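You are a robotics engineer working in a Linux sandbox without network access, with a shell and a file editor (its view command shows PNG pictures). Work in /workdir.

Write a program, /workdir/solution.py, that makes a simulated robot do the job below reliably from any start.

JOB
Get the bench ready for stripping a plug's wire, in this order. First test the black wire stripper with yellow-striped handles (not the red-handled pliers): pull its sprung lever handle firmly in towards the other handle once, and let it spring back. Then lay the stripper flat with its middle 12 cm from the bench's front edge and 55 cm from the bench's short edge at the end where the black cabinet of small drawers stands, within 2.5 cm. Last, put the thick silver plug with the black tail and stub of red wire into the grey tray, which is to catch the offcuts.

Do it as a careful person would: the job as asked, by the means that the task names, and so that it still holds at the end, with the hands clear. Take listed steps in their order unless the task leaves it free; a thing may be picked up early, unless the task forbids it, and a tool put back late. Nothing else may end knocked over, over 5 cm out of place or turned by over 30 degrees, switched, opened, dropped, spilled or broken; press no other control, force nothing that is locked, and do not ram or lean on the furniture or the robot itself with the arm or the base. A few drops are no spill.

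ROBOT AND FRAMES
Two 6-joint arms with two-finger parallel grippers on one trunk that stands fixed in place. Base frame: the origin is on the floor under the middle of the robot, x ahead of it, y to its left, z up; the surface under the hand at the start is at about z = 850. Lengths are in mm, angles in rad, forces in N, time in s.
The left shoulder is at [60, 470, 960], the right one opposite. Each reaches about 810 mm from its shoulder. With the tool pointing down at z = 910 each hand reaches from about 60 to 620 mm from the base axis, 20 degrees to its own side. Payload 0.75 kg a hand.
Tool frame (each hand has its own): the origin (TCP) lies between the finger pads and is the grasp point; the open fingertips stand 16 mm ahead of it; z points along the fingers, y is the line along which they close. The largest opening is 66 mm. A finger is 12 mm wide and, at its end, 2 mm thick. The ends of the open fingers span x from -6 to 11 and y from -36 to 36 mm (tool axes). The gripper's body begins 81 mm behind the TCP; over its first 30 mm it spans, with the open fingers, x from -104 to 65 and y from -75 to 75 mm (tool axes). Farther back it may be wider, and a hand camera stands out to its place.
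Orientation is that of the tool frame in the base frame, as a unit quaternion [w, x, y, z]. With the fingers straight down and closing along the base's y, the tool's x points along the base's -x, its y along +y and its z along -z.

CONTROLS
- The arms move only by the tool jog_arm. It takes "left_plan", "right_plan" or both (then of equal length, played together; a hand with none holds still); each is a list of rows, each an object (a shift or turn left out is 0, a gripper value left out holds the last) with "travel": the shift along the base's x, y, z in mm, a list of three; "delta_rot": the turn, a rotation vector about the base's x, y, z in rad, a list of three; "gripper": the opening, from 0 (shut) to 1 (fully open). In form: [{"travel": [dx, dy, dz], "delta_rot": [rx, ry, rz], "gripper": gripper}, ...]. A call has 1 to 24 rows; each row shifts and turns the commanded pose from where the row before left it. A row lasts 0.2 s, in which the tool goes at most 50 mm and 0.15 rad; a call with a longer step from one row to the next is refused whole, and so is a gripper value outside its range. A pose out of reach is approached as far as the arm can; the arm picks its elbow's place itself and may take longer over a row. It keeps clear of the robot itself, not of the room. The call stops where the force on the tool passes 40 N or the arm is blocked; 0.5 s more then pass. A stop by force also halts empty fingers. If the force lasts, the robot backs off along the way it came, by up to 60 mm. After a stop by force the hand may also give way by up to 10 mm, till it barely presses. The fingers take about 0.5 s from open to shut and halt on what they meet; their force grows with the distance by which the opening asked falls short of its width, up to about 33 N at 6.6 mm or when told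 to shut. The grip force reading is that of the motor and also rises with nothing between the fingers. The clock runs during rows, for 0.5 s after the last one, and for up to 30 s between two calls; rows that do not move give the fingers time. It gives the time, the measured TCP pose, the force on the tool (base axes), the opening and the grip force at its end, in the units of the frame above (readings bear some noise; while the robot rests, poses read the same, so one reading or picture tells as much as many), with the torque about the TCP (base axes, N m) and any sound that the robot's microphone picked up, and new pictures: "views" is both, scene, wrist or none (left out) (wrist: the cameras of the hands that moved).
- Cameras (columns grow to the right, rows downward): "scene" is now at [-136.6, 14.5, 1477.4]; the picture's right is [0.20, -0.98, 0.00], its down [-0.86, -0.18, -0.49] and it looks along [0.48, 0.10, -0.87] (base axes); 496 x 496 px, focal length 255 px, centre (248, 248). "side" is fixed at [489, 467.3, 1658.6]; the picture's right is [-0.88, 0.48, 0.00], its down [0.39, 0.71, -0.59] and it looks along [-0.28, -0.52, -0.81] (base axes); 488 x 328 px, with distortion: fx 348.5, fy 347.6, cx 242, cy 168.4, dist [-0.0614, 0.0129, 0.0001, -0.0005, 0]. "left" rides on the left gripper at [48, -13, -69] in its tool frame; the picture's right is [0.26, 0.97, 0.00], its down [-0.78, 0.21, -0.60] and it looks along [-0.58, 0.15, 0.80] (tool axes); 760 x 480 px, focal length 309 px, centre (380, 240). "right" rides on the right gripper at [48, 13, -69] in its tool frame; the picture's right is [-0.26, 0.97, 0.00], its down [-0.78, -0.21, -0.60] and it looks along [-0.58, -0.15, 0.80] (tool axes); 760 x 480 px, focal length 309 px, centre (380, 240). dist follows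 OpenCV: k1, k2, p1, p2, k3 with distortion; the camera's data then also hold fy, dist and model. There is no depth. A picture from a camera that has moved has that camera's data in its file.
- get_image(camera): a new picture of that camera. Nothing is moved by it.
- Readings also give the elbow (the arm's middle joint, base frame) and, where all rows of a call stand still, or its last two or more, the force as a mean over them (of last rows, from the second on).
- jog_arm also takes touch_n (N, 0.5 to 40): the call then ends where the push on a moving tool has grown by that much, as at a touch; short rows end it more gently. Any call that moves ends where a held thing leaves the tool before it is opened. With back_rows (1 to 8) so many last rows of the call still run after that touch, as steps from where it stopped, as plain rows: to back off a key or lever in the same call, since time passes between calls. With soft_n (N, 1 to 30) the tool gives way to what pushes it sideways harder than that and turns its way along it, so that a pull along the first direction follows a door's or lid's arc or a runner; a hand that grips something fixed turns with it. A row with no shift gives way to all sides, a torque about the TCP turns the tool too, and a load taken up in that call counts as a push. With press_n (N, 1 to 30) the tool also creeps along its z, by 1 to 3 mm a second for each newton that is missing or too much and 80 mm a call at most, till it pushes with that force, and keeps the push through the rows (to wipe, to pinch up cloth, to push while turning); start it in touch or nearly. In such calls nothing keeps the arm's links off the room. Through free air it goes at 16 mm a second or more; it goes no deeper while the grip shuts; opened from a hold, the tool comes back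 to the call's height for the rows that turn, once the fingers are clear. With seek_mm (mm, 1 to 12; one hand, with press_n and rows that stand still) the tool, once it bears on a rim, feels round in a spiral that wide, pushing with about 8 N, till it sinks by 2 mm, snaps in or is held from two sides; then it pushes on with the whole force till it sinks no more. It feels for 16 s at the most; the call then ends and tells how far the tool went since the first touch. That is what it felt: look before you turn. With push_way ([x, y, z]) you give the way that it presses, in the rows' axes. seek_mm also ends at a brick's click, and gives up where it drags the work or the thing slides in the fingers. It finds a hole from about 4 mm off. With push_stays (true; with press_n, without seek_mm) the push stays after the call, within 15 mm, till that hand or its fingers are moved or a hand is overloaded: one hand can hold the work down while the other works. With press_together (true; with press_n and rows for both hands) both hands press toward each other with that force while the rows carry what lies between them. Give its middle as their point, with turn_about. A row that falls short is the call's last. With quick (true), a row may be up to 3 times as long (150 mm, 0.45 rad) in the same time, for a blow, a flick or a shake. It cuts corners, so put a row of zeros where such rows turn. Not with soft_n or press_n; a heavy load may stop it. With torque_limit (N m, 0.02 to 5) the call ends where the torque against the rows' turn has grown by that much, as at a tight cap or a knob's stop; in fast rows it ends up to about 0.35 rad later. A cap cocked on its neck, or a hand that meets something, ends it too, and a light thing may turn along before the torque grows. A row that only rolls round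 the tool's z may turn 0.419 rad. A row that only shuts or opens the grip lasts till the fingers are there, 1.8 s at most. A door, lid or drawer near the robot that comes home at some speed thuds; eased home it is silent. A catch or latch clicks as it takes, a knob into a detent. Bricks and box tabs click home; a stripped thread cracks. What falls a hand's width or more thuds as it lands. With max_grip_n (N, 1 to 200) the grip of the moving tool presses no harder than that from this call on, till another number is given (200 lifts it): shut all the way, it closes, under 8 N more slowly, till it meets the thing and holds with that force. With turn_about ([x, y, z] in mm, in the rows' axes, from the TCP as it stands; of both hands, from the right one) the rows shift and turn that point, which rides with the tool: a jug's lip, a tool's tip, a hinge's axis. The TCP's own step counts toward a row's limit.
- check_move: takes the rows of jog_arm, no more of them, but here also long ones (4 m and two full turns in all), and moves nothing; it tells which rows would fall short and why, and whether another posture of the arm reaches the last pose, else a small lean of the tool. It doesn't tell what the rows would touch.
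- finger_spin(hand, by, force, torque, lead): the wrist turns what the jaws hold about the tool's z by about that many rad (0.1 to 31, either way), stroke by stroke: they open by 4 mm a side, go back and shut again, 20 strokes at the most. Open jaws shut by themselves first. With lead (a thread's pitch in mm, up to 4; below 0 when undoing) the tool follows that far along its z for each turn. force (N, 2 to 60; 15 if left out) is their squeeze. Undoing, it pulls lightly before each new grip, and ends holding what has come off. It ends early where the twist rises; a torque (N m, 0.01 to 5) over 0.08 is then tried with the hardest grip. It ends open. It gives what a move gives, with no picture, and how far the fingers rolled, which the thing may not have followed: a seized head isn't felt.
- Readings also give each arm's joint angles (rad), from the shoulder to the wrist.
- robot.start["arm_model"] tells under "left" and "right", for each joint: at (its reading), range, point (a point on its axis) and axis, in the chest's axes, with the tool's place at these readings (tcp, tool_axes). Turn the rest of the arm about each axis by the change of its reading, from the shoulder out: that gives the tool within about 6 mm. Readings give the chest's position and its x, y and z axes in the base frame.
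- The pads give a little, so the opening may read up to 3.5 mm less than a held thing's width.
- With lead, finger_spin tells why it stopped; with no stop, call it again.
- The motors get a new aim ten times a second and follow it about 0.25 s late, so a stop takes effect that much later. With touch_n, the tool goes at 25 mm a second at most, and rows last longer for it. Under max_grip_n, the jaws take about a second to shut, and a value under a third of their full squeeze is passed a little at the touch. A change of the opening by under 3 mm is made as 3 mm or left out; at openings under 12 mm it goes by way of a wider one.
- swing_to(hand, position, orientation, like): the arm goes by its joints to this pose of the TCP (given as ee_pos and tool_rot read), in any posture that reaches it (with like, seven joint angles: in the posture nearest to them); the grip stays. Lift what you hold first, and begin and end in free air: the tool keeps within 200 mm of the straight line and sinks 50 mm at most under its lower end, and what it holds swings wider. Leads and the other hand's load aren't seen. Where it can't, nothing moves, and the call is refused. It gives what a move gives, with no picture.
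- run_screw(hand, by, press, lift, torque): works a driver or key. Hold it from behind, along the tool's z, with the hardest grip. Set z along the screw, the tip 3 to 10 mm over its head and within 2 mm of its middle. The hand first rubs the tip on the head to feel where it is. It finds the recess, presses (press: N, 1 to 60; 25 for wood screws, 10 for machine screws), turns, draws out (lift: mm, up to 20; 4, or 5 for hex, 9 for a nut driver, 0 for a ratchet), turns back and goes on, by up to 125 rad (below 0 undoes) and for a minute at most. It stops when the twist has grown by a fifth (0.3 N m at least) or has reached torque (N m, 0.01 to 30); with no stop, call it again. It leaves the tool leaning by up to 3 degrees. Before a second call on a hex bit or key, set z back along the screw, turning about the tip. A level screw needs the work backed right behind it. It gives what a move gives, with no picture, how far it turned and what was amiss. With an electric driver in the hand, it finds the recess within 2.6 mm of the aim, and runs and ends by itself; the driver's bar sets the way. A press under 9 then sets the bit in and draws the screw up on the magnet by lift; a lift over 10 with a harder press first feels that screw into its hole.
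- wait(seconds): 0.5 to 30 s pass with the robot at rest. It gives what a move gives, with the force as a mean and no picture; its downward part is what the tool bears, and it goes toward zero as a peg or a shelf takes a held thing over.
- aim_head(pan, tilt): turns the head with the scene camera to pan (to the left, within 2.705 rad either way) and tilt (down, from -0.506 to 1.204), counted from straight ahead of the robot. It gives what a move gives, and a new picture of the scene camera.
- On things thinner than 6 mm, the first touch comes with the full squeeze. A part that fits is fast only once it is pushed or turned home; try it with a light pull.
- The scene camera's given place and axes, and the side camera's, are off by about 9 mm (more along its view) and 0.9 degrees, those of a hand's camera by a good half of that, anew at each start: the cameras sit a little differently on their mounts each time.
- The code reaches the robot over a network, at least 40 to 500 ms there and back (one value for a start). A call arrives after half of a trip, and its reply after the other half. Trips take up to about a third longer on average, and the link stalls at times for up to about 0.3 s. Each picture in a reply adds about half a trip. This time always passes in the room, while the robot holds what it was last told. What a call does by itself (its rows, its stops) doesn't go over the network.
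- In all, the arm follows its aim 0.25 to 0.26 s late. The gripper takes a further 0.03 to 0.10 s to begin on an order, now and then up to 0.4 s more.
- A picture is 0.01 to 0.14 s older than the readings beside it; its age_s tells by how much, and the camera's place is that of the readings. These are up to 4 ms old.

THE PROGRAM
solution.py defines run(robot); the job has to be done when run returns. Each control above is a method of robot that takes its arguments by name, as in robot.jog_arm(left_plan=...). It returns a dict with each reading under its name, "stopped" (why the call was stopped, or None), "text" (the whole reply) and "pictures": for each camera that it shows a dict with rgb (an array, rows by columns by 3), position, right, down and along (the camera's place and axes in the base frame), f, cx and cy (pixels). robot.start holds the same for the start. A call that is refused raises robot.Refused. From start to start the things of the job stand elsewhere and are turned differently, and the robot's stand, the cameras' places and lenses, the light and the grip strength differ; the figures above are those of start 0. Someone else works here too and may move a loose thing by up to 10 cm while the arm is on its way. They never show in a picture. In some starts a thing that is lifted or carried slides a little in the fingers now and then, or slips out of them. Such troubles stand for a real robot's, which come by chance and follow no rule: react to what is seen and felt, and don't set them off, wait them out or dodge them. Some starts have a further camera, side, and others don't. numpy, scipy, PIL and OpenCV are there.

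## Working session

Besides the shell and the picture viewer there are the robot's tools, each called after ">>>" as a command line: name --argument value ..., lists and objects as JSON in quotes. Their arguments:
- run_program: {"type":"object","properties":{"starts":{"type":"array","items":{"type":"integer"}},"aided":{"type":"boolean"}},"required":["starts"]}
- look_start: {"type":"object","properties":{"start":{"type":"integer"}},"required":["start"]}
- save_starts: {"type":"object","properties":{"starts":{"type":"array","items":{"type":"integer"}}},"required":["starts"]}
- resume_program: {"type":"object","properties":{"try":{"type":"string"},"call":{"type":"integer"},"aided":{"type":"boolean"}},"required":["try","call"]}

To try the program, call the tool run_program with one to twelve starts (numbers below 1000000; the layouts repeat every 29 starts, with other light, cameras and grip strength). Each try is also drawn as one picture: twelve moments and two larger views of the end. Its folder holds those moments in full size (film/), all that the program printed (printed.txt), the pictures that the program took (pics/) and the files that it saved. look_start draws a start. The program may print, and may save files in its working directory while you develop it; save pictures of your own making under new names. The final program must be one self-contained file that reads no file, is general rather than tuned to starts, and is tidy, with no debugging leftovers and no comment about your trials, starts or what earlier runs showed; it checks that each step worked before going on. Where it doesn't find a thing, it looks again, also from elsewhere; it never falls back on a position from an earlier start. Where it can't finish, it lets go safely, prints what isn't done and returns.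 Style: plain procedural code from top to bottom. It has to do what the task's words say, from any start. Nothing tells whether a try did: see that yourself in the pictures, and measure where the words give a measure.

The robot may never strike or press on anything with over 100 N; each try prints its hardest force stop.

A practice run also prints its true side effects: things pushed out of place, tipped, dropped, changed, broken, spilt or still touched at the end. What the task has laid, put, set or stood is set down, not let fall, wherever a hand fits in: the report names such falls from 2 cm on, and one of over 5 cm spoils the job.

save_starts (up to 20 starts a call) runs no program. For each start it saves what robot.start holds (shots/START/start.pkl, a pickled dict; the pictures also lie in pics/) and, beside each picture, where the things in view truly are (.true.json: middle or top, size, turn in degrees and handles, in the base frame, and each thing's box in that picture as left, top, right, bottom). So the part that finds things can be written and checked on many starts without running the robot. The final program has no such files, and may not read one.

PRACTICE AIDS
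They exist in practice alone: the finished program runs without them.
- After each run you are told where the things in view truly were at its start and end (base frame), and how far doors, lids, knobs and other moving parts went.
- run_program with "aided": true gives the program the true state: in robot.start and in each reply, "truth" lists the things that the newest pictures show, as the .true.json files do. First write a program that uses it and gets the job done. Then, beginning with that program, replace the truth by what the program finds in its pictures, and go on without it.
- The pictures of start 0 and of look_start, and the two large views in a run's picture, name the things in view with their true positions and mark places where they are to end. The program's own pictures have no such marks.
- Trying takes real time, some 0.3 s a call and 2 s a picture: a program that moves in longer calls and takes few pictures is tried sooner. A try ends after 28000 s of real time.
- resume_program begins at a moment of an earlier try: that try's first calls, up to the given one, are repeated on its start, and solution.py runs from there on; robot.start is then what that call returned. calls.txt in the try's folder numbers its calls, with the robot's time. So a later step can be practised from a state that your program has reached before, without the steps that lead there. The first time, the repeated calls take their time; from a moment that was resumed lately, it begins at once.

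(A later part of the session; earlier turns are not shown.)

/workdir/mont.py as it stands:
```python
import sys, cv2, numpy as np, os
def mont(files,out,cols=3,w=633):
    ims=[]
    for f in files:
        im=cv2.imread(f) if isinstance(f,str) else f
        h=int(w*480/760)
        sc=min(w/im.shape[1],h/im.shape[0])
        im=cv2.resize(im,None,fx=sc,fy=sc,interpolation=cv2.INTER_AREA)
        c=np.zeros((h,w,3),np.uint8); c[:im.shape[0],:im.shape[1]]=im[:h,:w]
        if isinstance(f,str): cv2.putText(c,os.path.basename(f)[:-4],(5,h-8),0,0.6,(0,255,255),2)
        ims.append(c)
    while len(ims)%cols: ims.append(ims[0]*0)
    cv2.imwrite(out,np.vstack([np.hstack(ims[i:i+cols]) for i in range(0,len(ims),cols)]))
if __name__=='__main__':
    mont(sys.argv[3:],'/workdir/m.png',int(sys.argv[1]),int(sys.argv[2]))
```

```bash
cd /workdir && cat sm.py lg.py t10.py common.py; ls runs; cat runs/008_start15/trace.txt | cut -c1-170 | head -230
```

```text
import sys,glob,re
for d in sorted(glob.glob(f'runs/{sys.argv[1]}*'),key=lambda d:int(d.split('start')[1])):
    t=open(d+'/trace.txt').read().splitlines()
    print('==',d,t[-1][:60] if not t[-1].startswith(('r t','l t')) else [l for l in t if l in('True','False')])
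    print('  shifts',[re.sub(r'\.\d*','',l[6:]) for l in t if l.startswith('shift')],'ends',[l for l in t if l.startswith('ends')],'scenes',sum(l.startswith('  scene') for l in t),'looks',sum(l.startswith('  look') for l in t))
    M=[(l,re.search(r'\[\s*(\S+)\s+(\S+)\s+(\S+)\s*\].* w(\d+) F(\d+) Fz(\S+) o(\S+) g(\S+) ?(.*)',l)) for l in t if l.startswith(('r t','l t'))]
    for h in 'lr':
        m=[x for l,x in M if l[0]==h and x]
        held=[float(re.search(r'\[\s*\S+\s+\S+\s+([\d.]+)',l).group(1)) for l,x in M if l[0]==h and x and 5<float(x.group(7))<26 and float(x.group(8))>10]
        print('  ',h,'wmax',max(int(x.group(4)) for x in m),'Fmax',max(int(x.group(5)) for x in m),'held z',[round(z-held[0]) for z in held] if held else None, 'sq',[x.group(7)+'/'+x.group(8) for x in m if 30<float(x.group(7))<60 and float(x.group(8))>10])
    for l,x in M:
        if x and x.group(9).strip() and 'heardclick, thud' not in x.group(9): print('    !',l[:220])
    F=[float(l.split()[1]) for l in t if l.startswith('  fit')]; print('   fits',sorted(F)[:4])
import pickle,sys,cv2
from mont import mont
ims=[]
for a in sys.argv[3:]:
    run,idx=a.split(':'); L=pickle.load(open(f'runs/{run.replace("_","_start")}/log.pkl','rb'))
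    for i in idx.split(','):
        h,m,r=L[int(i)]; im=r['pictures'][h]['rgb'][...,::-1].copy(); cv2.putText(im,f'{run}:{i}',(5,im.shape[0]-8),0,0.8,(0,255,255),2); ims.append(im)
mont(ims,'o.png',int(sys.argv[1]),int(sys.argv[2]))
import pickle,sys,time,glob,re,builtins
import solution as S
from solution import *
from builtins import print
def fmt(f): return (f['origin'][:2].round().tolist(), round(np.degrees(heading(f['rotation']))), [round(f[k],2) for k in list(f)[2:]])
def show(run,i,shape,c,span=130,n=2):
    h,m,r=pickle.load(open(f'runs/{run.replace("_","_start")}/log.pkl','rb'))[i]
    v=hand_view(r,h,m) if h!='scene' else plain_view(r['pictures']['scene'])
    t=time.time(); F=match(v,shape,c,span,shape['step'] if h!='scene' else 2.5,n); print(run,i,[fmt(f) for f in F],round(time.time()-t,1))
if __name__=='__main__':
    for i in (19,20,21,22,23,24,25): show('007_24',i,PLUG,(525,0),130 if i in(19,21) else 40)
    for i in (18,19,20,21): show('007_8',i,PLUG,(525,0),40)
    for i in (22,23,24,25): show('007_12',i,PLUG,(520,-120),40)
    print('tray')
    for r,i,c in (('007_24',28,(450,-250)),('007_8',24,(450,-250)),('007_12',28,(450,-300)),('007_14',-1,(400,-200)),('007_24',17,(450,-250)),('007_8',16,(450,-250)),('007_12',20,(450,-300))):
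        show(r,i,TRAY,c,40,1); show(r,i,PLUG_ON_GREY,c,60)
    print('scene')
    for r,i,f in (('007_24',18,270),('007_8',17,270),('007_12',21,270),('007_14',0,220),('006_3',0,220)):
        for sh in (PLUG,TRAY,STRIPPER): show(r,i,sh,(f+170,0),(210,520),3)
import pickle, json, glob, numpy as np, cv2
from scipy.spatial.transform import Rotation as Rot
def R_of(q): return Rot.from_quat([q[1],q[2],q[3],q[0]]).as_matrix()
def load(s):
    d=pickle.load(open(f'/workdir/shots/{s}/start.pkl','rb'))
    T={}
    for f in glob.glob(f'/workdir/shots/{s}/pics/*.true.json'):
        for t in json.load(open(f))['things']:
            T[t['name']+('_top' if 'top' in t else '')]=t
    return d,T
def proj(p,X):
    X=np.atleast_2d(np.array(X,float))-np.array(p['position'])
    z=X@np.array(p['along'])
    return np.stack([p['cx']+p['f']*(X@np.array(p['right']))/z,p['cy']+p['f']*(X@np.array(p['down']))/z],-1)
def ortho(p,x0,x1,y0,y1,z=850,res=1.0):
    xs=np.arange(x1,x0,-res); ys=np.arange(y1,y0,-res)
    Y,X=np.meshgrid(ys,xs)
    P=np.stack([X,Y,np.full_like(X,z)],-1).reshape(-1,3)
    uv=proj(p,P).reshape(X.shape+(2,)).astype(np.float32)
    return cv2.remap(p['rgb'],uv[...,0]-0.5,uv[...,1]-0.5,cv2.INTER_CUBIC)
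003_start8
004_start0
005_start0
005_start12
005_start3
005_start8
006_start3
007_start12
007_start14
007_start24
007_start8
008_start11
008_start15
008_start21
008_start24
008_start33
008_start6
l t2 [ 313.2  444.5 1072.8] [ 0. -0.  0.] err [ 3.3 -1.9  2.8] w404 F14 Fz4 o66.0 g0  
r t4 [ 313.6 -442.  1076. ] [0. 1. 0.] err [3.7 4.6 6. ] w406 F14 Fz6 o66.0 g0  
  scene 0
  edge 3.1 244.0 0.75 244.0 0.75
  edge 1.6 557.0 0.78 557.0 0.78
  scene 1
  guess [401. 180.] 0.56
l t12 [ 416.4  272.8 1027.6] [-100.   -1.   -1.] err [-2.6  3.6  1.6] w489 F18 Fz-7 o66.0 g0  
  look 2
  see [403. 178.] 76 {'score': 0.5, 'dark': 0.47, 'shaded': 0.55, 'yellow': 0.46}
  fit 1.0 [402.6 176.4 849.6] [77.2 -1.7 -0.8]
l t15 [421.6 247.8 958.3] [-103.   -0.   -0.] err [ 0.  -2.2  6.7] w468 F6 Fz6 o66.0 g0  
  look 3
  see [401. 178.] 76 {'score': 0.49, 'dark': 0.48, 'shaded': 0.54, 'yellow': 0.44}
  fit 1.0 [400.2 176.5 849. ] [77.1 -2.7 -0.5]
l t18 [416.9 242.  899.4] [-103.    0.    0.] err [-0.2  1.6 -1.2] w445 F7 Fz7 o66.0 g0  
  look 4
  see [398. 179.] 76 {'score': 0.48, 'dark': 0.49, 'shaded': 0.55, 'yellow': 0.4}
  fit 0.97 [397.8 176.9 849. ] [77.  -2.9 -0.3]
l t20 [412.4 234.3 886.1] [-103.    2.    0.] err [ 0.1  0.2 -3.4] w435 F8 Fz4 o66.0 g0  
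l t21 [411.7 234.6 878. ] [-103.    3.    0.] err [-0.6  0.5  0.9] w429 F6 Fz5 o66.0 g0  
l t22 [412.5 233.8 872.2] [-103.    4.    0.] err [ 0.2 -0.3  3.2] w428 F6 Fz6 o66.0 g0  
l t23 [411.7 234.6 865.7] [-103.    3.    0.] err [-0.6  0.5 -1.2] w428 F6 Fz5 o66.0 g0  
  look 5
  see [396. 179.] 76 {'score': 0.44, 'dark': 0.42, 'shaded': 0.52, 'yellow': 0.38}
  fit 0.89 [396.2 177.2 849. ] [76.9 -2.5 -0. ]
l t27 [411.5 234.6 865.5] [-103.    3.    0.] err  w428 F8 Fz7 o47.3 g32  ['heardclick, thud']
l t28 [412.9 234.2 866.1] [-103.    3.    0.] err  w428 F7 Fz3 o65.6 g0  
l t30 [409.4 236.3 898.2] [-103.    0.    2.] err [ -3.5   2.1 -21.8] w443 F8 Fz-8 o66.0 g0  
l t31 [414.1 232.6 920.6] [-104.    3.    0.] err [ 1.2 -1.6  0.6] w447 F10 Fz-9 o66.0 g0  
  look 6
  see [402. 177.] 80 {'score': 0.47, 'dark': 0.5, 'shaded': 0.5, 'yellow': 0.4}
  fit 1.0 [399.7 176.2 849.2] [79.4 -3.1 -0.3]
l t33 [415.2 232.  949.2] [-103.    3.    0.] err [ 0.9 -0.5 -0.8] w459 F9 Fz-9 o66.0 g0  
l t36 [ 371.4  372.5 1157.3] [-18.   3.   1.] err [ 6.9 -6.1  6.5] w516 F8 Fz-8 o8.2 g0  
  look 7
  see [410. 178.] 80 {'score': 0.54, 'dark': 0.52, 'shaded': 0.59, 'yellow': 0.51}
  fit 1.0 [407.4 177.8 850.5] [79.9 -2.7 -1.6]
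  edge 1.6 340.0 0.81 340.0 0.81
l t41 [ 381.3  234.8 1076.9] [-89.  -1.  -1.] err [-7.   5.8 11.1] w509 F15 Fz-5 o65.6 g0  
  look 8
  see [408. 172.] 80 {'score': 0.55, 'dark': 0.52, 'shaded': 0.57, 'yellow': 0.56}
  fit 1.0 [406.6 172.4 850.3] [79.8 -2.4 -0.5]
  edge 3.1 140.6 0.74 140.6 0.74
shift [ -20.59163597 -209.98235142    0.        ]
l t44 [ 421.4  259.8 1031.2] [-100.    0.   -0.] err [-3.4 -1.7  4.3] w497 F5 Fz5 o65.6 g0  
  look 9
  see [405. 176.] 80 {'score': 0.5, 'dark': 0.49, 'shaded': 0.51, 'yellow': 0.48}
  fit 1.0 [403.8 175.8 849.2] [79.6 -2.5 -0.5]
l t47 [423.4 248.8 950.8] [-101.   -0.    0.] err [ 3.7 -1.3 -0. ] w467 F6 Fz6 o65.6 g0  
  look 10
  see [402. 176.] 80 {'score': 0.49, 'dark': 0.47, 'shaded': 0.51, 'yellow': 0.5}
  fit 1.0 [400.9 176.7 848.9] [79.5 -2.6 -0.4]
l t50 [417.6 243.8 900. ] [-100.    0.   -0.] err [ 2.5  2.6 -0.4] w445 F6 Fz5 o65.6 g0  
  look 11
  see [439. 177.] 100 {'score': 0.06, 'dark': -0.09, 'shaded': 0.18, 'yellow': 0.09}
  see [385. 199.] 68 {'score': 0.03, 'dark': -0.05, 'shaded': 0.11, 'yellow': 0.02}
  see [367. 137.] -100 {'score': 0.0, 'dark': -0.0, 'shaded': 0.0, 'yellow': -0.0}
l t53 [ 419.3  263.4 1005. ] [-100.   -2.    1.] err [ -0.4  -2.4 -20.4] w488 F8 Fz-7 o65.6 g0  
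  look 12
  see [497. 187.] 100 {'score': 0.51, 'dark': 0.16, 'shaded': 0.75, 'yellow': 0.61}
  fit 0.78 [497.4 186.6 852.9] [101.4  -2.3  -0. ]
l t56 [ 479.5  276.4 1045.7] [-79.   2.  -0.] err [-2.1  0.1 16.7] w538 F19 Fz-8 o65.6 g0  
  look 13
  see [499. 189.] 100 {'score': 0.54, 'dark': 0.49, 'shaded': 0.59, 'yellow': 0.54}
  fit 1.0 [499.8 189.3 851.2] [101.5  -2.1  -0.5]
l t60 [486.6 264.4 956.7] [-78.   0.  -0.] err [-0.1  0.2  3.8] w511 F5 Fz5 o65.6 g0  
  look 14
  see [496. 189.] 100 {'score': 0.51, 'dark': 0.45, 'shaded': 0.58, 'yellow': 0.5}
  fit 1.0 [496.7 190.  850.1] [101.4  -2.3  -0.3]
l t62 [486.8 257.6 903.5] [-79.  -0.  -0.] err [1.  2.5 2. ] w498 F6 Fz6 o65.6 g0  
  look 15
  see [495. 190.] 100 {'score': 0.48, 'dark': 0.5, 'shaded': 0.61, 'yellow': 0.33}
  fit 1.0 [494.5 190.1 849.7] [101.4  -2.9   0.1]
l t65 [485.1 257.5 928.2] [-79.  -2.   2.] err [ -1.6  -0.1 -21.8] w512 F9 Fz-8 o65.6 g0  
l t66 [485.8 257.2 949.7] [-79.   0.   0.] err [-0.9 -0.4 -0.3] w513 F13 Fz-2 o65.6 g0  
l t68 [ 445.5  386.6 1155. ] [-18.   2.  -2.] err [11.7 -4.9  4.2] w552 F7 Fz-6 o8.5 g0  
  look 16
  see [503. 192.] 100 {'score': 0.56, 'dark': 0.5, 'shaded': 0.64, 'yellow': 0.55}
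  fit 1.0 [503.2 192.6 851.3] [101.9  -2.6  -0.9]
  edge 1.6 324.5 0.79 324.5 0.79
l t73 [ 450.   270.9 1079.4] [-89.  -1.  -7.] err [-10.    6.6  14. ] w534 F17 Fz-7 o66.0 g0  
  look 17
  see [503. 186.] 100 {'score': 0.53, 'dark': 0.49, 'shaded': 0.62, 'yellow': 0.48}
  fit 1.0 [502.2 188.3 852.6] [101.9  -2.6  -0.4]
  edge 3.1 224.0 0.75 224.0 0.75
shift [-103.97455398 -225.48029168    0.        ]
l t76 [ 481.1  277.1 1030.1] [-79.  -0.  -1.] err [-3.7 -3.7  0.9] w535 F18 Fz-5 o66.0 g0  
  look 18
  see [500. 188.] 100 {'score': 0.55, 'dark': 0.54, 'shaded': 0.66, 'yellow': 0.45}
  fit 1.0 [499.7 189.3 850.1] [101.5  -2.2  -0.5]
l t79 [490.8 266.2 955.9] [-78.   1.  -1.] err [4.2 2.  4.1] w512 F5 Fz5 o66.0 g0  
  look 19
  see [496. 189.] 100 {'score': 0.51, 'dark': 0.45, 'shaded': 0.58, 'yellow': 0.49}
  fit 1.0 [496.8 190.2 850.1] [101.4  -3.1  -0.2]
l t82 [485.4 253.1 901.6] [-78.  -0.   0.] err [-0.4 -2.2  0.2] w498 F6 Fz6 o66.0 g0  
  look 20
  see [495. 190.] 100 {'score': 0.5, 'dark': 0.51, 'shaded': 0.62, 'yellow': 0.35}
  fit 1.0 [494.6 190.  849.7] [101.4  -2.8   0.1]
l t85 [484.8 253.2 899. ] [-78.  -0.   0.] err  w498 F5 Fz4 o27.9 g0  
l t86 [469.3 234.  880.2] [-68.   2.  -7.] err [ 1.4  4.2 -9.8] w463 F16 Fz4 o27.9 g0  
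l t87 [469.6 230.2 880.7] [-67.   3. -10.] err [1.7 0.4 9.5] w457 F17 Fz11 o27.9 g0  
l t88 [469.6 230.1 880.6] [-68.   3. -10.] err [1.7 0.3 8.9] w457 F16 Fz15 o27.9 g0  
l t88 [469.8 229.7 880.4] [-68.   3. -10.] err [ 1.9 -0.1  8.8] w457 F25 Fz18 o27.9 g0  
l t90 [463.6 227.1 889.7] [-68.   1.  -7.] err [ -6.2  -2.6 -30.3] w467 F10 Fz-6 o27.9 g0  
l t91 [467.5 228.3 911.2] [-68.   3.  -9.] err [-2.3 -1.4 -8.8] w468 F11 Fz-4 o27.9 g0  
l t92 [469.  229.9 920.7] [-67.   3. -10.] err [-0.8  0.2  0.7] w468 F10 Fz-6 o27.9 g0  
l t93 [469.6 229.8 949.4] [-67.   3. -10.] err [ 0.6 -0.1 -0.6] w479 F8 Fz-7 o27.9 g0  
l t95 [ 441.4  388.9 1162.6] [-18.   2.  -4.] err [ 7.5 -2.5 11.9] w551 F11 Fz-9 o8.2 g0  
  look 21
  see [507. 178.] 112 {'score': 0.59, 'dark': 0.56, 'shaded': 0.66, 'yellow': 0.55}
  fit 1.0 [505.  179.  851.7] [112.6  -2.1  -0.4]
  edge 1.6 339.6 0.79 339.6 0.79
l t99 [ 454.   267.5 1072. ] [-89.  -1.  -6.] err [-6.1  3.3  6.6] w536 F19 Fz-7 o66.0 g0  
  look 22
  see [505. 174.] 112 {'score': 0.56, 'dark': 0.54, 'shaded': 0.63, 'yellow': 0.52}
  fit 1.0 [503.4 174.1 851.6] [112.6  -1.7  -0.2]
  edge 3.1 219.1 0.74 219.1 0.74
shift [ -99.08320048 -210.35621152    0.        ]
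l t103 [ 470.9  259.  1031.1] [-68.   0.  -1.] err [0.4 0.1 3.3] w533 F6 Fz6 o66.0 g0  
  look 23
  see [503. 174.] 112 {'score': 0.57, 'dark': 0.55, 'shaded': 0.64, 'yellow': 0.5}
  fit 1.0 [501.4 174.3 850.8] [112.2  -1.4  -0.2]
l t106 [473.8 245.2 951.9] [-68.   0.   0.] err [-0.8 -0.3 -0.2] w509 F5 Fz5 o66.0 g0  
  look 24
  see [499. 174.] 112 {'score': 0.55, 'dark': 0.55, 'shaded': 0.63, 'yellow': 0.48}
  fit 1.0 [498.2 174.8 850.2] [112.2  -2.1   0.3]
l t108 [475.  237.2 902.6] [-68.   0.   0.] err [-0.3  0.5  1.7] w497 F6 Fz6 o66.0 g0  
  look 25
  see [498. 175.] 112 {'score': 0.52, 'dark': 0.52, 'shaded': 0.62, 'yellow': 0.41}
  fit 1.0 [496.7 175.4 849.9] [112.2  -2.8   0.5]
l t112 [474.8 237.1 899.5] [-68.  -0.   0.] err  w497 F6 Fz5 o27.9 g0  
l t113 [464.2 213.  880.3] [-57.   2.  -7.] err [  1.3   3.4 -10.2] w468 F17 Fz2 o27.9 g0  
l t114 [464.7 210.1 881. ] [-56.   3. -10.] err [1.8 0.5 9.7] w459 F15 Fz10 o27.9 g0  
l t115 [464.5 209.  880.7] [-57.   3. -10.] err [ 1.6 -0.6  8.7] w459 F15 Fz9 o27.9 g0  
l t116 [461.  205.2 879.4] [-57.   3. -10.] err [-1.9 -4.4  7.7] w460 F20 Fz15 o28.2 g0  
l t117 [455.1 208.2 888.5] [-57.   1.  -6.] err [ -5.9   3.  -31.5] w470 F8 Fz-8 o27.9 g0  
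l t118 [463.1 204.7 914.2] [-57.   3.  -9.] err [ 2.1 -0.5 -5.8] w474 F9 Fz-9 o27.9 g0  
l t119 [462.7 203.9 924.2] [-57.   3. -10.] err [ 1.7 -1.3  4.2] w474 F20 Fz-1 o27.9 g0  
l t120 [461.4 204.3 946.4] [-57.   3. -10.] err [-1.3  0.4 -3.6] w482 F8 Fz-8 o27.9 g0  
l t121 [462.5 203.1 949.4] [-57.   2. -10.] err [-0.2 -0.8 -0.6] w484 F9 Fz-8 o27.9 g0  
l t123 [ 439.2  377.1 1158.1] [-18.   1.  -4.] err [ 8.6 -6.9  7.3] w547 F7 Fz-7 o8.2 g0  
  look 26
  see [513. 169.] 124 {'score': 0.59, 'dark': 0.56, 'shaded': 0.65, 'yellow': 0.55}
  fit 1.0 [510.2 169.9 851.6] [123.9  -1.4  -0. ]
  edge 1.6 350.5 0.79 350.5 0.79
l t127 [ 452.1  260.8 1078. ] [-89.  -1.  -7.] err [-5.2  7.7 12.9] w538 F18 Fz-6 o66.0 g0  
  look 27
  see [511. 165.] 124 {'score': 0.58, 'dark': 0.55, 'shaded': 0.61, 'yellow': 0.6}
  fit 1.0 [509.5 165.5 852.5] [124.   -0.5   0.3]
  edge 3.1 216.8 0.69 216.8 0.69
shift [ -96.78124782 -199.49047416    0.        ]
l t131 [ 458.7  242.  1028.6] [-57.   0.   0.] err [-1.7 -0.2  0.3] w532 F14 Fz-3 o66.0 g0  
  look 28
  see [509. 166.] 124 {'score': 0.56, 'dark': 0.57, 'shaded': 0.63, 'yellow': 0.49}
  fit 1.0 [507.3 165.  851. ] [123.9  -1.1   0.2]
l t134 [466.3 232.6 953.4] [-56.   0.  -0.] err [-0.5  3.2  1.7] w508 F6 Fz6 o66.0 g0  
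  look 29
  see [505. 167.] 124 {'score': 0.54, 'dark': 0.54, 'shaded': 0.59, 'yellow': 0.5}
  fit 1.0 [504.2 166.2 850.5] [123.7  -1.1   0.5]
l t137 [469.6 220.6 902.8] [-56.  -0.   0.] err [ 0.2 -1.7  1.7] w501 F5 Fz5 o66.0 g0  
  look 30
  see [504. 166.] 124 {'score': 0.55, 'dark': 0.54, 'shaded': 0.61, 'yellow': 0.49}
  fit 0.94 [502.7 166.8 850. ] [123.9  -2.7   0.9]
l t140 [469.5 220.5 901.4] [-56.  -0.   0.] err  w501 F5 Fz5 o27.9 g0  
l t141 [461.2 194.3 872.7] [-46.   2.  -7.] err [ -1.5   0.8 -19.3] w475 F20 Fz-3 o27.9 g0  
l t142 [461.6 194.2 867.9] [-45.   3.  -9.] err [-1.1  0.7  0.9] w466 F20 Fz-3 o27.9 g0  
l t144 [461.2 194.4 867.9] [-45.   3. -10.] err  w464 F14 Fz0 o11.6 g33  
l t145 [460.1 195.3 882.1] [-45.   3.  -9.] err [-1.1  0.9 -5.8] w467 F11 Fz-10 o11.6 g33  
l t146 [461.4 194.1 888.4] [-45.   3.  -9.] err [ 0.2 -0.3  0.5] w470 F11 Fz-10 o13.3 g0  
l t147 [460.8 189.  892.4] [-46.   3. -10.] err [22.2 40.3  2.5] w472 F4 Fz1 o0.0 g26 stopped in row 1 (left hand): the held thing left the tool; the commanded pose is no
l t148 [458.2 191.  903.1] [-46.   2.  -8.] err [ -2.6   2.  -14.8] w478 F9 Fz-9 o0.0 g26  
l t149 [460.4 188.2 918.4] [-46.   3. -10.] err [-0.4 -0.8  0.5] w480 F9 Fz-6 o0.0 g26  
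l t150 [463.3 186.2 948.9] [-46.   3. -10.] err [ 2.9 -2.  -1.1] w494 F8 Fz-8 o0.0 g26  
l t152 [ 438.8  374.  1162.9] [-17.   0.  -4.] err [ 8.2 -2.1 12.2] w552 F8 Fz-8 o8.2 g0  
  look 31
  see [514. 173.] 124 {'score': 0.55, 'dark': 0.51, 'shaded': 0.62, 'yellow': 0.52}
  fit 1.0 [510.5 172.1 851.7] [122.9  -1.8  -0.1]
  edge 1.6 347.3 0.79 347.3 0.79
l t157 [ 450.6  247.4 1070.8] [-89.  -1. -10.] err [-6.7  2.6  6.5] w534 F17 Fz-6 o66.0 g0  
  look 32
  see [512. 169.] 124 {'score': 0.59, 'dark': 0.57, 'shaded': 0.63, 'yellow': 0.56}
  fit 1.0 [509.4 167.5 852.4] [123.1  -0.5   0.4]
  edge 3.1 217.8 0.69 217.8 0.69
shift [ -97.77375071 -202.66780944    0.        ]
l t160 [ 461.5  244.6 1027. ] [-57.   0.  -0.] err [-0.1 -0.4 -0.9] w532 F20 Fz-8 o66.0 g0  
  look 33
  see [509. 170.] 124 {'score': 0.57, 'dark': 0.56, 'shaded': 0.63, 'yellow': 0.52}
  fit 1.0 [506.4 167.8 851.2] [122.7  -1.2   0.1]
l t164 [467.9 234.8 958.5] [-57.   0.  -0.] err [0.7 1.9 6.4] w510 F6 Fz6 o66.0 g0  
  look 34
  see [506. 170.] 124 {'score': 0.57, 'dark': 0.55, 'shaded': 0.62, 'yellow': 0.54}
  fit 1.0 [503.9 168.4 850.5] [122.7  -1.5   0.3]
l t166 [471.8 224.4 903.1] [-57.   0.   0.] err [ 1.8 -0.7  1.9] w501 F5 Fz5 o66.0 g0  
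  look 35
  see [504. 170.] 124 {'score': 0.54, 'dark': 0.53, 'shaded': 0.58, 'yellow': 0.5}
  fit 0.94 [502.3 169.  850.1] [122.8  -2.7   0.9]
l t169 [471.6 224.1 900.6] [-57.   0.   0.] err  w500 F6 Fz5 o27.9 g0  
l t170 [463.4 200.7 880.2] [-47.   2.  -8.] err [  0.6   4.1 -11.4] w471 F16 Fz5 o27.9 g0  
l t171 [463.9 195.8 880.7] [-46.   3. -10.] err [ 1.1 -0.8  9.5] w466 F17 Fz11 o27.9 g0  
l t172 [464.  195.5 880.6] [-46.   3. -11.] err [ 1.2 -1.1  8.9] w465 F20 Fz19 o27.9 g0  
l t173 [464.  195.1 880.8] [-46.   3. -11.] err [ 1.2 -1.5  9.2] w465 F24 Fz19 o27.5 g0  
l t174 [457.9 197.3 889.8] [-47.   2.  -7.] err [ -6.1   2.2 -30.2] w474 F8 Fz-4 o27.9 g0  
l t175 [461.6 194.4 909.6] [-47.   2.  -9.] err [ -2.4  -0.7 -10.4] w477 F8 Fz-8 o27.9 g0  
l t176 [463.8 193.1 919.1] [-47.   3. -10.] err [-0.2 -2.  -0.9] w479 F9 Fz-8 o27.9 g0  
l t177 [465.5 193.  949.1] [-47.   3. -11.] err [ 1.7 -0.1 -0.9] w489 F9 Fz-9 o27.9 g0  
l t179 [ 441.4  376.  1159.6] [-18.   1.  -4.] err [10.3 -4.2  8.9] w550 F7 Fz-7 o8.2 g0  
  look 36
  see [514. 163.] 132 {'score': 0.55, 'dark': 0.5, 'shaded': 0.6, 'yellow': 0.55}
  fit 1.0 [511.5 159.9 851.3] [129.8  -1.    0.2]
  edge 1.6 362.1 0.79 362.1 0.79
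l t183 [ 449.2  254.4 1076.1] [-89.  -1.  -9.] err [-8.5  5.1 11.4] w535 F18 Fz-6 o66.0 g0  
  look 37
  see [514. 157.] 132 {'score': 0.58, 'dark': 0.54, 'shaded': 0.61, 'yellow': 0.58}
  fit 1.0 [511.  155.5 851.9] [130.1   0.1   0.8]
  edge 3.1 216.3 0.67 216.3 0.67
shift [ -96.25498389 -187.93736658    0.        ]
l t187 [ 452.6  224.4 1027. ] [-51.   0.  -0.] err [-1.4 -2.1 -0.1] w534 F20 Fz-7 o66.0 g0  
  look 38
  see [509. 153.] 128 {'score': 0.56, 'dark': 0.53, 'shaded': 0.65, 'yellow': 0.49}
  fit 1.0 [508.5 154.7 850.9] [130.   -0.8   0.6]
l t191 [462.7 214.1 954.3] [-50.   0.  -0.] err [ 1.3 -0.3  3. ] w514 F6 Fz5 o66.0 g0  
  look 39
  see [509. 159.] 132 {'score': 0.57, 'dark': 0.56, 'shaded': 0.61, 'yellow': 0.52}
  fit 1.0 [505.7 156.  850.7] [129.9  -1.3   0.6]
l t193 [463.7 208.6 904.8] [-50.   0.  -0.] err [-1.3  0.5  3.7] w502 F6 Fz6 o66.0 g0  
  look 40
  see [504. 154.] 128 {'score': 0.51, 'dark': 0.46, 'shaded': 0.6, 'yellow': 0.46}
  fit 1.0 [503.9 156.5 850.1] [129.9  -2.3   1.2]
l t196 [463.4 208.6 902.3] [-50.   0.  -0.] err  w501 F6 Fz5 o27.9 g0  
```

```bash
cd /workdir && cat runs/008_start15/trace.txt | cut -c1-150 | sed -n '231,400p' | grep -v "  see"; python lg.py 2 760 008_15:15,25,30,40
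```

```text
l t198 [458.4 181.1 872.9] [-40.   2.  -7.] err [ -2.9   2.  -19. ] w481 F21 Fz-2 o27.9 g0  
l t198 [461.2 179.6 867.6] [-39.   2. -10.] err [-0.1  0.5  0.7] w473 F18 Fz-2 o27.9 g0  
l t200 [461.  179.1 867.8] [-39.   2. -10.] err  w473 F15 Fz0 o11.6 g33  
l t201 [459.8 180.  881.3] [-39.   2.  -9.] err [-1.2  0.9 -6.5] w477 F11 Fz-11 o11.6 g33  
l t202 [460.9 179.4 887.9] [-39.   2. -10.] err [-0.1  0.3  0.1] w477 F12 Fz-7 o11.6 g32  
l t203 [441.8 137.3 902. ] [-48.   2. -12.] err [ 3.6 -0.1 12.2] w486 F12 Fz-5 o11.6 g33  
l t204 [416.3  95.7 897.9] [-59.   2. -11.] err [0.9 0.3 8.1] w498 F18 Fz-3 o11.6 g33  
l t206 [393.6  53.5 888.9] [-69.   2. -10.] err [ 0.9  0.  -0.9] w514 F20 Fz-2 o11.6 g32  
l t207 [369.8  11.  888.1] [-79.   2. -10.] err [-0.1 -0.5 -1.7] w534 F21 Fz-2 o11.6 g33  
l t208 [369.3   9.9 879.6] [-79.   2.  -9.] err [-0.6 -1.6  0.5] w535 F22 Fz-3 o11.6 g33  
l t209 [370.7   9.1 873.1] [-79.   3. -10.] err [ 0.8 -2.4  2.5] w531 F8 Fz6 o11.6 g33  
l t210 [370.   10.5 868.6] [-79.   2. -10.] err [ 0.1 -1.   0.8] w529 F9 Fz6 o11.6 g33  
l t211 [369.4  12.5 865.9] [-79.   2. -10.] err  w528 F4 Fz3 o25.5 g0  
l t212 [368.4  14.7 894. ] [-79.   1.  -7.] err [ -1.    2.2 -23.8] w541 F9 Fz-9 o25.5 g0  
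l t213 [369.5  12.8 919.2] [-79.   2. -10.] err [0.1 0.3 1.4] w541 F11 Fz-5 o25.5 g0  
l t214 [372.1   8.7 949.4] [-79.   2. -10.] err [ 2.6 -4.1 -0.6] w554 F8 Fz-8 o25.5 g0  
l t217 [ 353.8  268.8 1164.5] [-18.   2.  -1.] err [ 5.6 -5.9 13.7] w538 F7 Fz-7 o7.1 g0  
  look 41
  fit 1.0 [394.1 -34.7 853.9] [90.  -2.7 -0.3]
  edge 1.6 542.8 0.84 542.8 0.84
l t222 [ 364.    89.6 1067.7] [-89.  -1. -17.] err [-6.8  8.8  9.4] w535 F19 Fz-7 o66.0 g0  
  look 42
  fit 1.0 [395.7 -37.4 853.2] [90.4 -2.2  0.1]
  edge 3.1 179.4 0.8 179.4 0.8
shift [-59.35009252  -7.15832579   0.        ]
l t224 [ 394.7   92.6 1025.3] [-90.  -0. -13.] err [-2.4 -0.7 -0. ] w539 F20 Fz-5 o66.0 g0  
  look 43
  fit 1.0 [393.8 -35.  851. ] [90.2 -2.4 -0.1]
l t228 [399.8  61.4 956. ] [-90.   0. -11.] err [4.1 2.8 4.9] w538 F5 Fz5 o66.0 g0  
  look 44
  fit 1.0 [390.9 -34.3 849.6] [90.  -2.4  0.2]
l t231 [391.5  39.9 898.9] [-90.  -0.  -9.] err [-1.5  0.2 -1.4] w537 F9 Fz3 o66.0 g0  
  look 45
  fit 1.0 [388.5 -33.8 849.3] [90.1 -2.6  0.5]
l t234 [391.5  39.1 897.9] [-90.   0.  -9.] err  w537 F13 Fz1 o27.9 g0  
l t235 [368.9  10.8 886.3] [-79.   2.  -9.] err [-1.3  0.2 -2.6] w537 F19 Fz2 o27.9 g0  
l t236 [371.2   8.  881.3] [-79.   3. -10.] err [ 1.  -2.6  4. ] w536 F7 Fz6 o27.9 g0  
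l t237 [370.2  10.  871.1] [-79.   3.  -9.] err [-0.  -0.6 -1.2] w534 F5 Fz4 o27.9 g0  
l t238 [369.3  10.8 867.7] [-79.   2.  -9.] err [-0.9  0.2  1.1] w533 F6 Fz6 o27.9 g0  
l t239 [369.3  10.7 866.3] [-79.   2.  -9.] err  w532 F16 Fz10 o11.6 g32  
l t240 [366.8  14.3 869.6] [-79.   2.  -7.] err [ -2.5   3.6 -16.7] w534 F12 Fz-6 o11.6 g32  
l t241 [370.1  10.6 880.2] [-79.   2.  -8.] err [ 0.8 -0.1 -6.1] w539 F9 Fz-8 o11.6 g33  
l t242 [371.3  11.4 883.6] [-79.   2.  -9.] err [ 2.   0.7 -2.7] w538 F27 Fz-2 o11.6 g33  
l t243 [340.7   6.2 889.7] [-79.   3.  -9.] err [ 0.1 -1.3  1.4] w527 F25 Fz-3 o11.6 g33  
l t244 [311.3   3.7 889.8] [-79.   3.  -9.] err [1.3 0.1 1.5] w514 F24 Fz-4 o11.6 g33  
l t245 [309.8   4.4 882.8] [-79.   2.  -9.] err [-0.2  0.8  2. ] w510 F23 Fz-4 o11.6 g33  
l t246 [310.    3.7 879.2] [-79.   3. -10.] err [0.  0.1 5.4] w507 F17 Fz-2 o11.6 g33  
l t247 [309.1   3.  879.1] [-79.   3. -10.] err [-0.9 -0.6  8.9] w507 F5 Fz-0 o11.6 g33  
l t248 [308.4   3.2 874.2] [-80.   2.  -9.] err [-1.6 -0.4  4.1] w508 F17 Fz-0 o11.6 g32  
l t248 [310.8   3.4 869.1] [-79.   2.  -9.] err [ 0.8 -0.2  2.8] w508 F5 Fz4 o11.6 g33  
l t249 [311.3   4.  866.3] [-79.   2.  -9.] err [1.3 0.4 0. ] w508 F10 Fz4 o11.6 g33  
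l t250 [311.7   2.7 866.3] [-79.   3.  -9.] err  w508 F6 Fz5 o25.5 g0  
l t252 [309.3   6.2 890.4] [-79.   2.  -7.] err [ -2.4   3.5 -25.9] w518 F9 Fz-9 o25.5 g0  
l t253 [312.4   1.4 916.1] [-79.   2.  -9.] err [ 0.7 -1.3 -0.2] w523 F10 Fz-9 o25.5 g0  
l t254 [313.2  -0.9 949.8] [-79.   2.  -9.] err [ 0.8 -2.3 -0.2] w536 F9 Fz-8 o25.5 g0  
l t257 [ 297.4  262.8 1168.2] [-18.   2.  -1.] err [ 8.4 -8.1 17.8] w515 F8 Fz-7 o8.8 g0  
  look 46
  fit 1.0 [335.8 -44.2 854.2] [90.  -2.1 -0.1]
  edge 1.6 550.4 0.75 550.4 0.75
l t261 [ 316.1   69.5 1066.5] [-89.  -2. -14.] err [-8.   7.3  6. ] w532 F17 Fz-6 o66.0 g0  
  look 47
  fit 1.0 [336.8 -46.4 851.5] [90.3 -2.1  0.2]
  edge 3.1 69.1 0.63 133.1 0.78
shift [50.85131419  0.4178086   0.        ]
l t264 [ 338.2   64.5 1029. ] [-90.  -0.  -8.] err [-0.3 -1.6  2.6] w541 F22 Fz-8 o66.0 g0  
  look 48
  fit 1.0 [334.3 -44.5 850.8] [89.8 -1.  -0.3]
l t268 [337.7  42.5 954.4] [-90.   0.  -4.] err [0.9 3.9 2.3] w535 F5 Fz4 o66.0 g0  
  look 49
  fit 1.0 [331.6 -42.8 849.5] [89.9 -2.5  0.3]
l t270 [334.8  27.2 899.1] [-90.   0.  -2.] err [ 0.9  2.2 -1.3] w532 F6 Fz5 o66.0 g0  
  look 50
  fit 1.0 [330.1 -41.6 848.4] [89.8 -2.5  0.6]
l t274 [334.6  27.5 894.6] [-90.   0.  -2.] err  w532 F12 Fz2 o27.9 g0  
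l t275 [310.4   2.9 869.1] [-80.   1.  -6.] err [ -1.7  -0.  -16.5] w518 F22 Fz-3 o27.9 g0  
l t276 [311.2   2.2 865.7] [-79.   3.  -9.] err [-0.9 -0.7  0.1] w508 F21 Fz-2 o27.9 g0  
l t277 [311.4   2.2 866.2] [-79.   3. -10.] err  w507 F2 Fz-0 o11.6 g33  
l t278 [310.9   2.6 877.5] [-79.   2.  -9.] err [-0.5  0.4 -8.7] w512 F10 Fz-10 o11.6 g33  
l t279 [312.4   2.  887.5] [-79.   3.  -9.] err [ 1.  -0.2  1.3] w513 F11 Fz-6 o11.6 g33  
l t280 [362.2  -0.6 910.8] [-79.   4. -12.] err [ 0.  -3.1 22.6] w536 F21 Fz-3 o11.6 g33  
l t281 [361.3   3.4 893.7] [-79.   3. -10.] err [-0.9  0.9  2.5] w537 F19 Fz-2 o11.6 g33  
l t282 [362.1   3.9 885.2] [-79.   2.  -9.] err [-0.1  1.4  0.5] w537 F16 Fz-0 o11.6 g33  
l t283 [364.9   1.3 879.2] [-79.   3. -10.] err [ 2.7 -1.2  3. ] w536 F6 Fz5 o11.6 g33  
l t284 [362.    2.  868.9] [-79.   3.  -9.] err [-0.2 -0.5 -1.3] w533 F6 Fz5 o11.6 g33  
l t285 [361.7   2.1 866.4] [-79.   3. -10.] err [-0.5 -0.4  0.2] w532 F6 Fz5 o11.6 g33  
l t286 [361.2   1.8 866. ] [-79.   3. -10.] err  w532 F17 Fz2 o25.5 g0  
l t287 [360.6   1.9 892.9] [-79.   2.  -8.] err [ -0.6   0.1 -23.3] w546 F8 Fz-7 o25.5 g0  
l t288 [361.6  -0.1 912.2] [-79.   2.  -9.] err [ 0.4 -1.9 -4. ] w546 F24 Fz-1 o25.5 g0  
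l t289 [361.9   0.1 918. ] [-79.   3. -10.] err [ 0.7 -1.7  1.8] w545 F22 Fz-3 o25.5 g0  
l t290 [360.5   2.7 946.1] [-79.   3. -10.] err [-1.4  2.6 -3.9] w553 F8 Fz-7 o25.5 g0  
l t291 [362.3  -0.1 954.7] [-79.   3. -10.] err [ 0.4 -0.2  4.7] w556 F8 Fz-4 o25.5 g0  
l t294 [ 346.6  268.3 1163.1] [-18.   2.  -1.] err [ 5.7 -2.5 13.7] w534 F8 Fz-7 o7.1 g0  
  look 51
  fit 1.0 [385.8 -42.6 853.7] [90.  -2.2 -0.1]
  edge 1.6 551.7 0.84 551.7 0.84
l t299 [ 360.1   79.1 1064.8] [-89.  -0. -17.] err [-4.5  6.1  8. ] w537 F18 Fz-6 o65.6 g0  
  look 52
  fit 1.0 [387.2 -44.8 852.6] [90.5 -1.8 -0.1]
  edge 3.1 171.1 0.8 171.1 0.8
shift [-51.07783518   1.67892337   0.        ]
l t302 [ 385.7   83.8 1024.1] [-90.  -0. -13.] err [-2.5 -2.1 -0.8] w539 F19 Fz-5 o65.6 g0  
  look 53
  fit 1.0 [385.2 -43.3 851. ] [90.1 -1.7  0.1]
l t305 [388.   51.2 951.6] [-90.   0. -10.] err [0.8 0.9 0.6] w539 F18 Fz-2 o65.6 g0  
  look 54
  fit 1.0 [382.3 -42.2 849.4] [90.1 -2.1  0.3]
l t308 [384.   32.6 904. ] [-90.   0.  -9.] err [-0.5  0.8  3.9] w537 F6 Fz4 o65.6 g0  
  look 55
  fit 1.0 [380.6 -41.5 849.1] [90.  -2.1  0.4]
l t311 [384.4  32.  901.8] [-90.   0.  -9.] err  w537 F8 Fz6 o27.5 g0  
l t312 [362.9   5.3 891.3] [-79.   2.  -9.] err [ 0.5  2.2 -0.4] w538 F20 Fz-1 o27.5 g0  
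l t313 [364.    0.1 886.9] [-79.   2. -10.] err [ 1.6 -3.   4.6] w538 F7 Fz7 o27.5 g0  
l t314 [360.9   3.1 878.1] [-79.   2. -10.] err [-1.5 -0.   0.2] w535 F7 Fz6 o27.5 g0  
l t315 [362.2   3.2 868.8] [-79.   2. -10.] err [-0.2  0.1 -0.3] w533 F6 Fz6 o27.5 g0  
l t315 [362.3   3.5 865.6] [-79.   2. -10.] err [-0.1  0.4 -1.1] w532 F19 Fz14 o27.5 g0  
l t317 [363.2   3.8 865.6] [-79.   2. -10.] err  w531 F6 Fz6 o11.6 g33  
l t318 [360.3   7.3 869.1] [-79.   1.  -9.] err [ -2.9   3.5 -16.5] w533 F14 Fz-5 o11.6 g33  
l t319 [361.4   4.7 873.7] [-79.   1.  -9.] err [ -1.8   0.9 -11.9] w536 F9 Fz-9 o11.6 g33  
l t320 [363.    2.4 881.8] [-79.   2. -10.] err [-0.2 -1.4 -3.8] w537 F9 Fz-9 o11.6 g33  
l t321 [365.1   2.3 889.2] [-79.   2. -10.] err [ 1.9 -1.5  3.6] w537 F23 Fz-4 o12.9 g1  
l t322 [361.3   3.5 892.1] [-79.   2. -11.] err [49.2 -2.   4.5] w534 F1 Fz-1 o0.0 g22 stopped in row 1 (left hand): the held thing left the tool; the
l t323 [361.1   3.3 905.4] [-79.   2. -10.] err [ -0.2  -0.2 -10.2] w540 F8 Fz-6 o0.0 g23  
l t324 [361.6   3.5 908.6] [-79.   2. -10.] err [ 0.3  0.  -7. ] w541 F13 Fz-6 o0.0 g22  
l t325 [361.7   3.1 916.7] [-79.   2. -11.] err [ 0.4 -0.4  1.1] w541 F24 Fz-1 o0.0 g22  
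False
l t326 [361.    3.9 947. ] [-79.   2. -10.] err [-0.7  0.8 -3. ] w550 F8 Fz-8 o0.0 g23  
l t329 [ 316.2  440.4 1093.9] [-0.  2. -1.] err [ 6.3 -6.  23.9] w420 F8 Fz-8 o66.0 g0  
```

View /workdir/o.png

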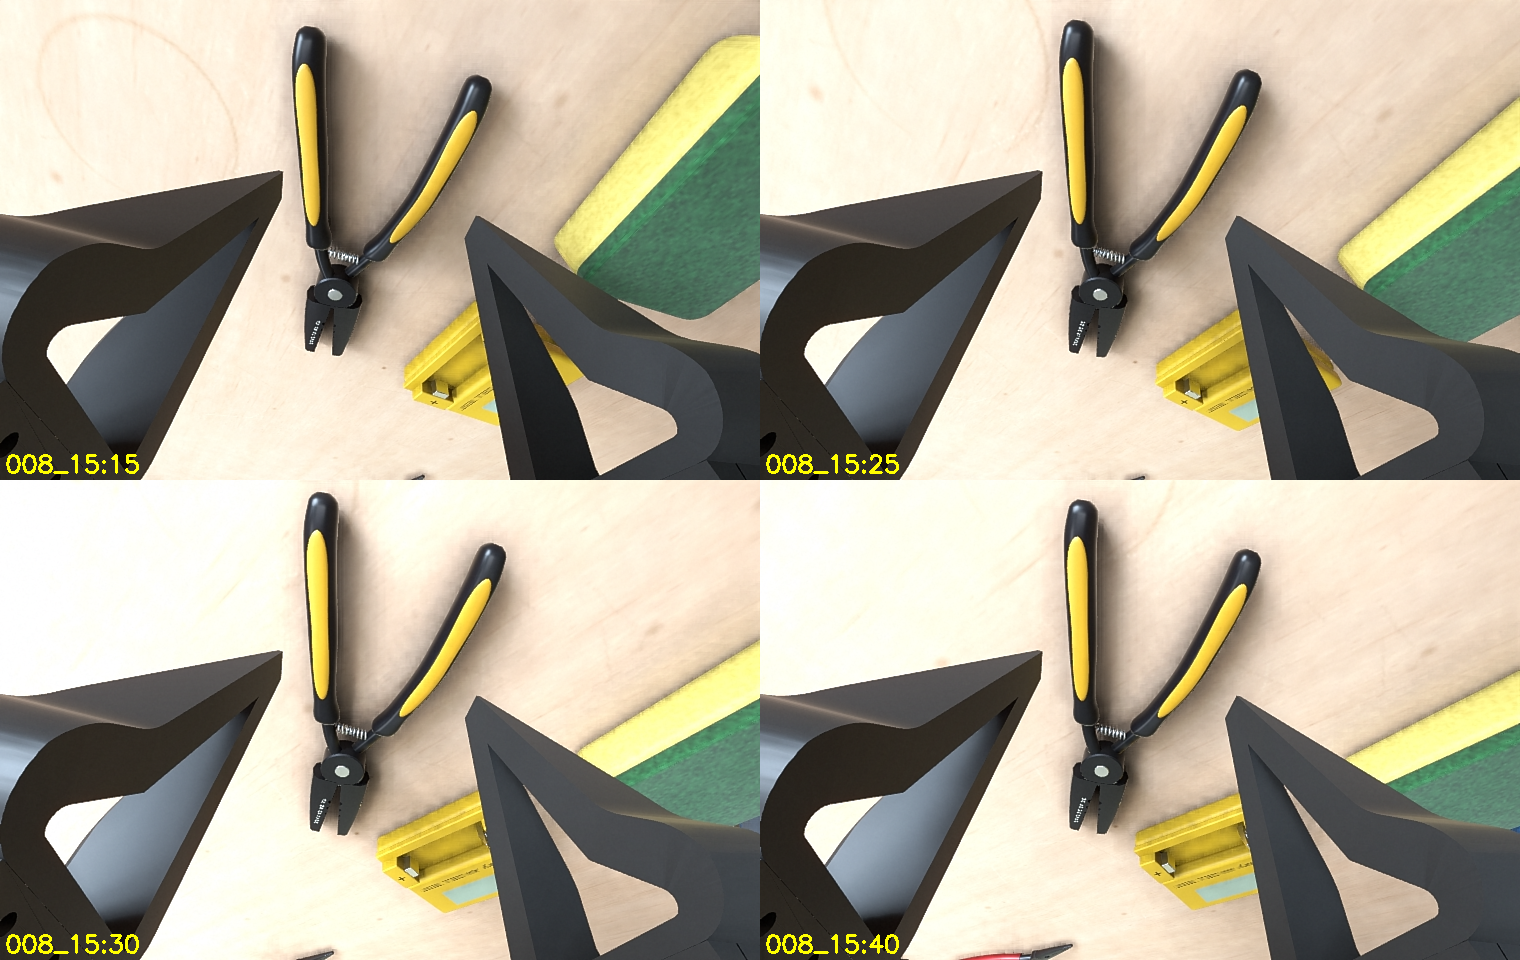

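```bash
cd /workdir && python lg.py 2 760 008_15:42,47,52,37
```

```text
(no output)
```

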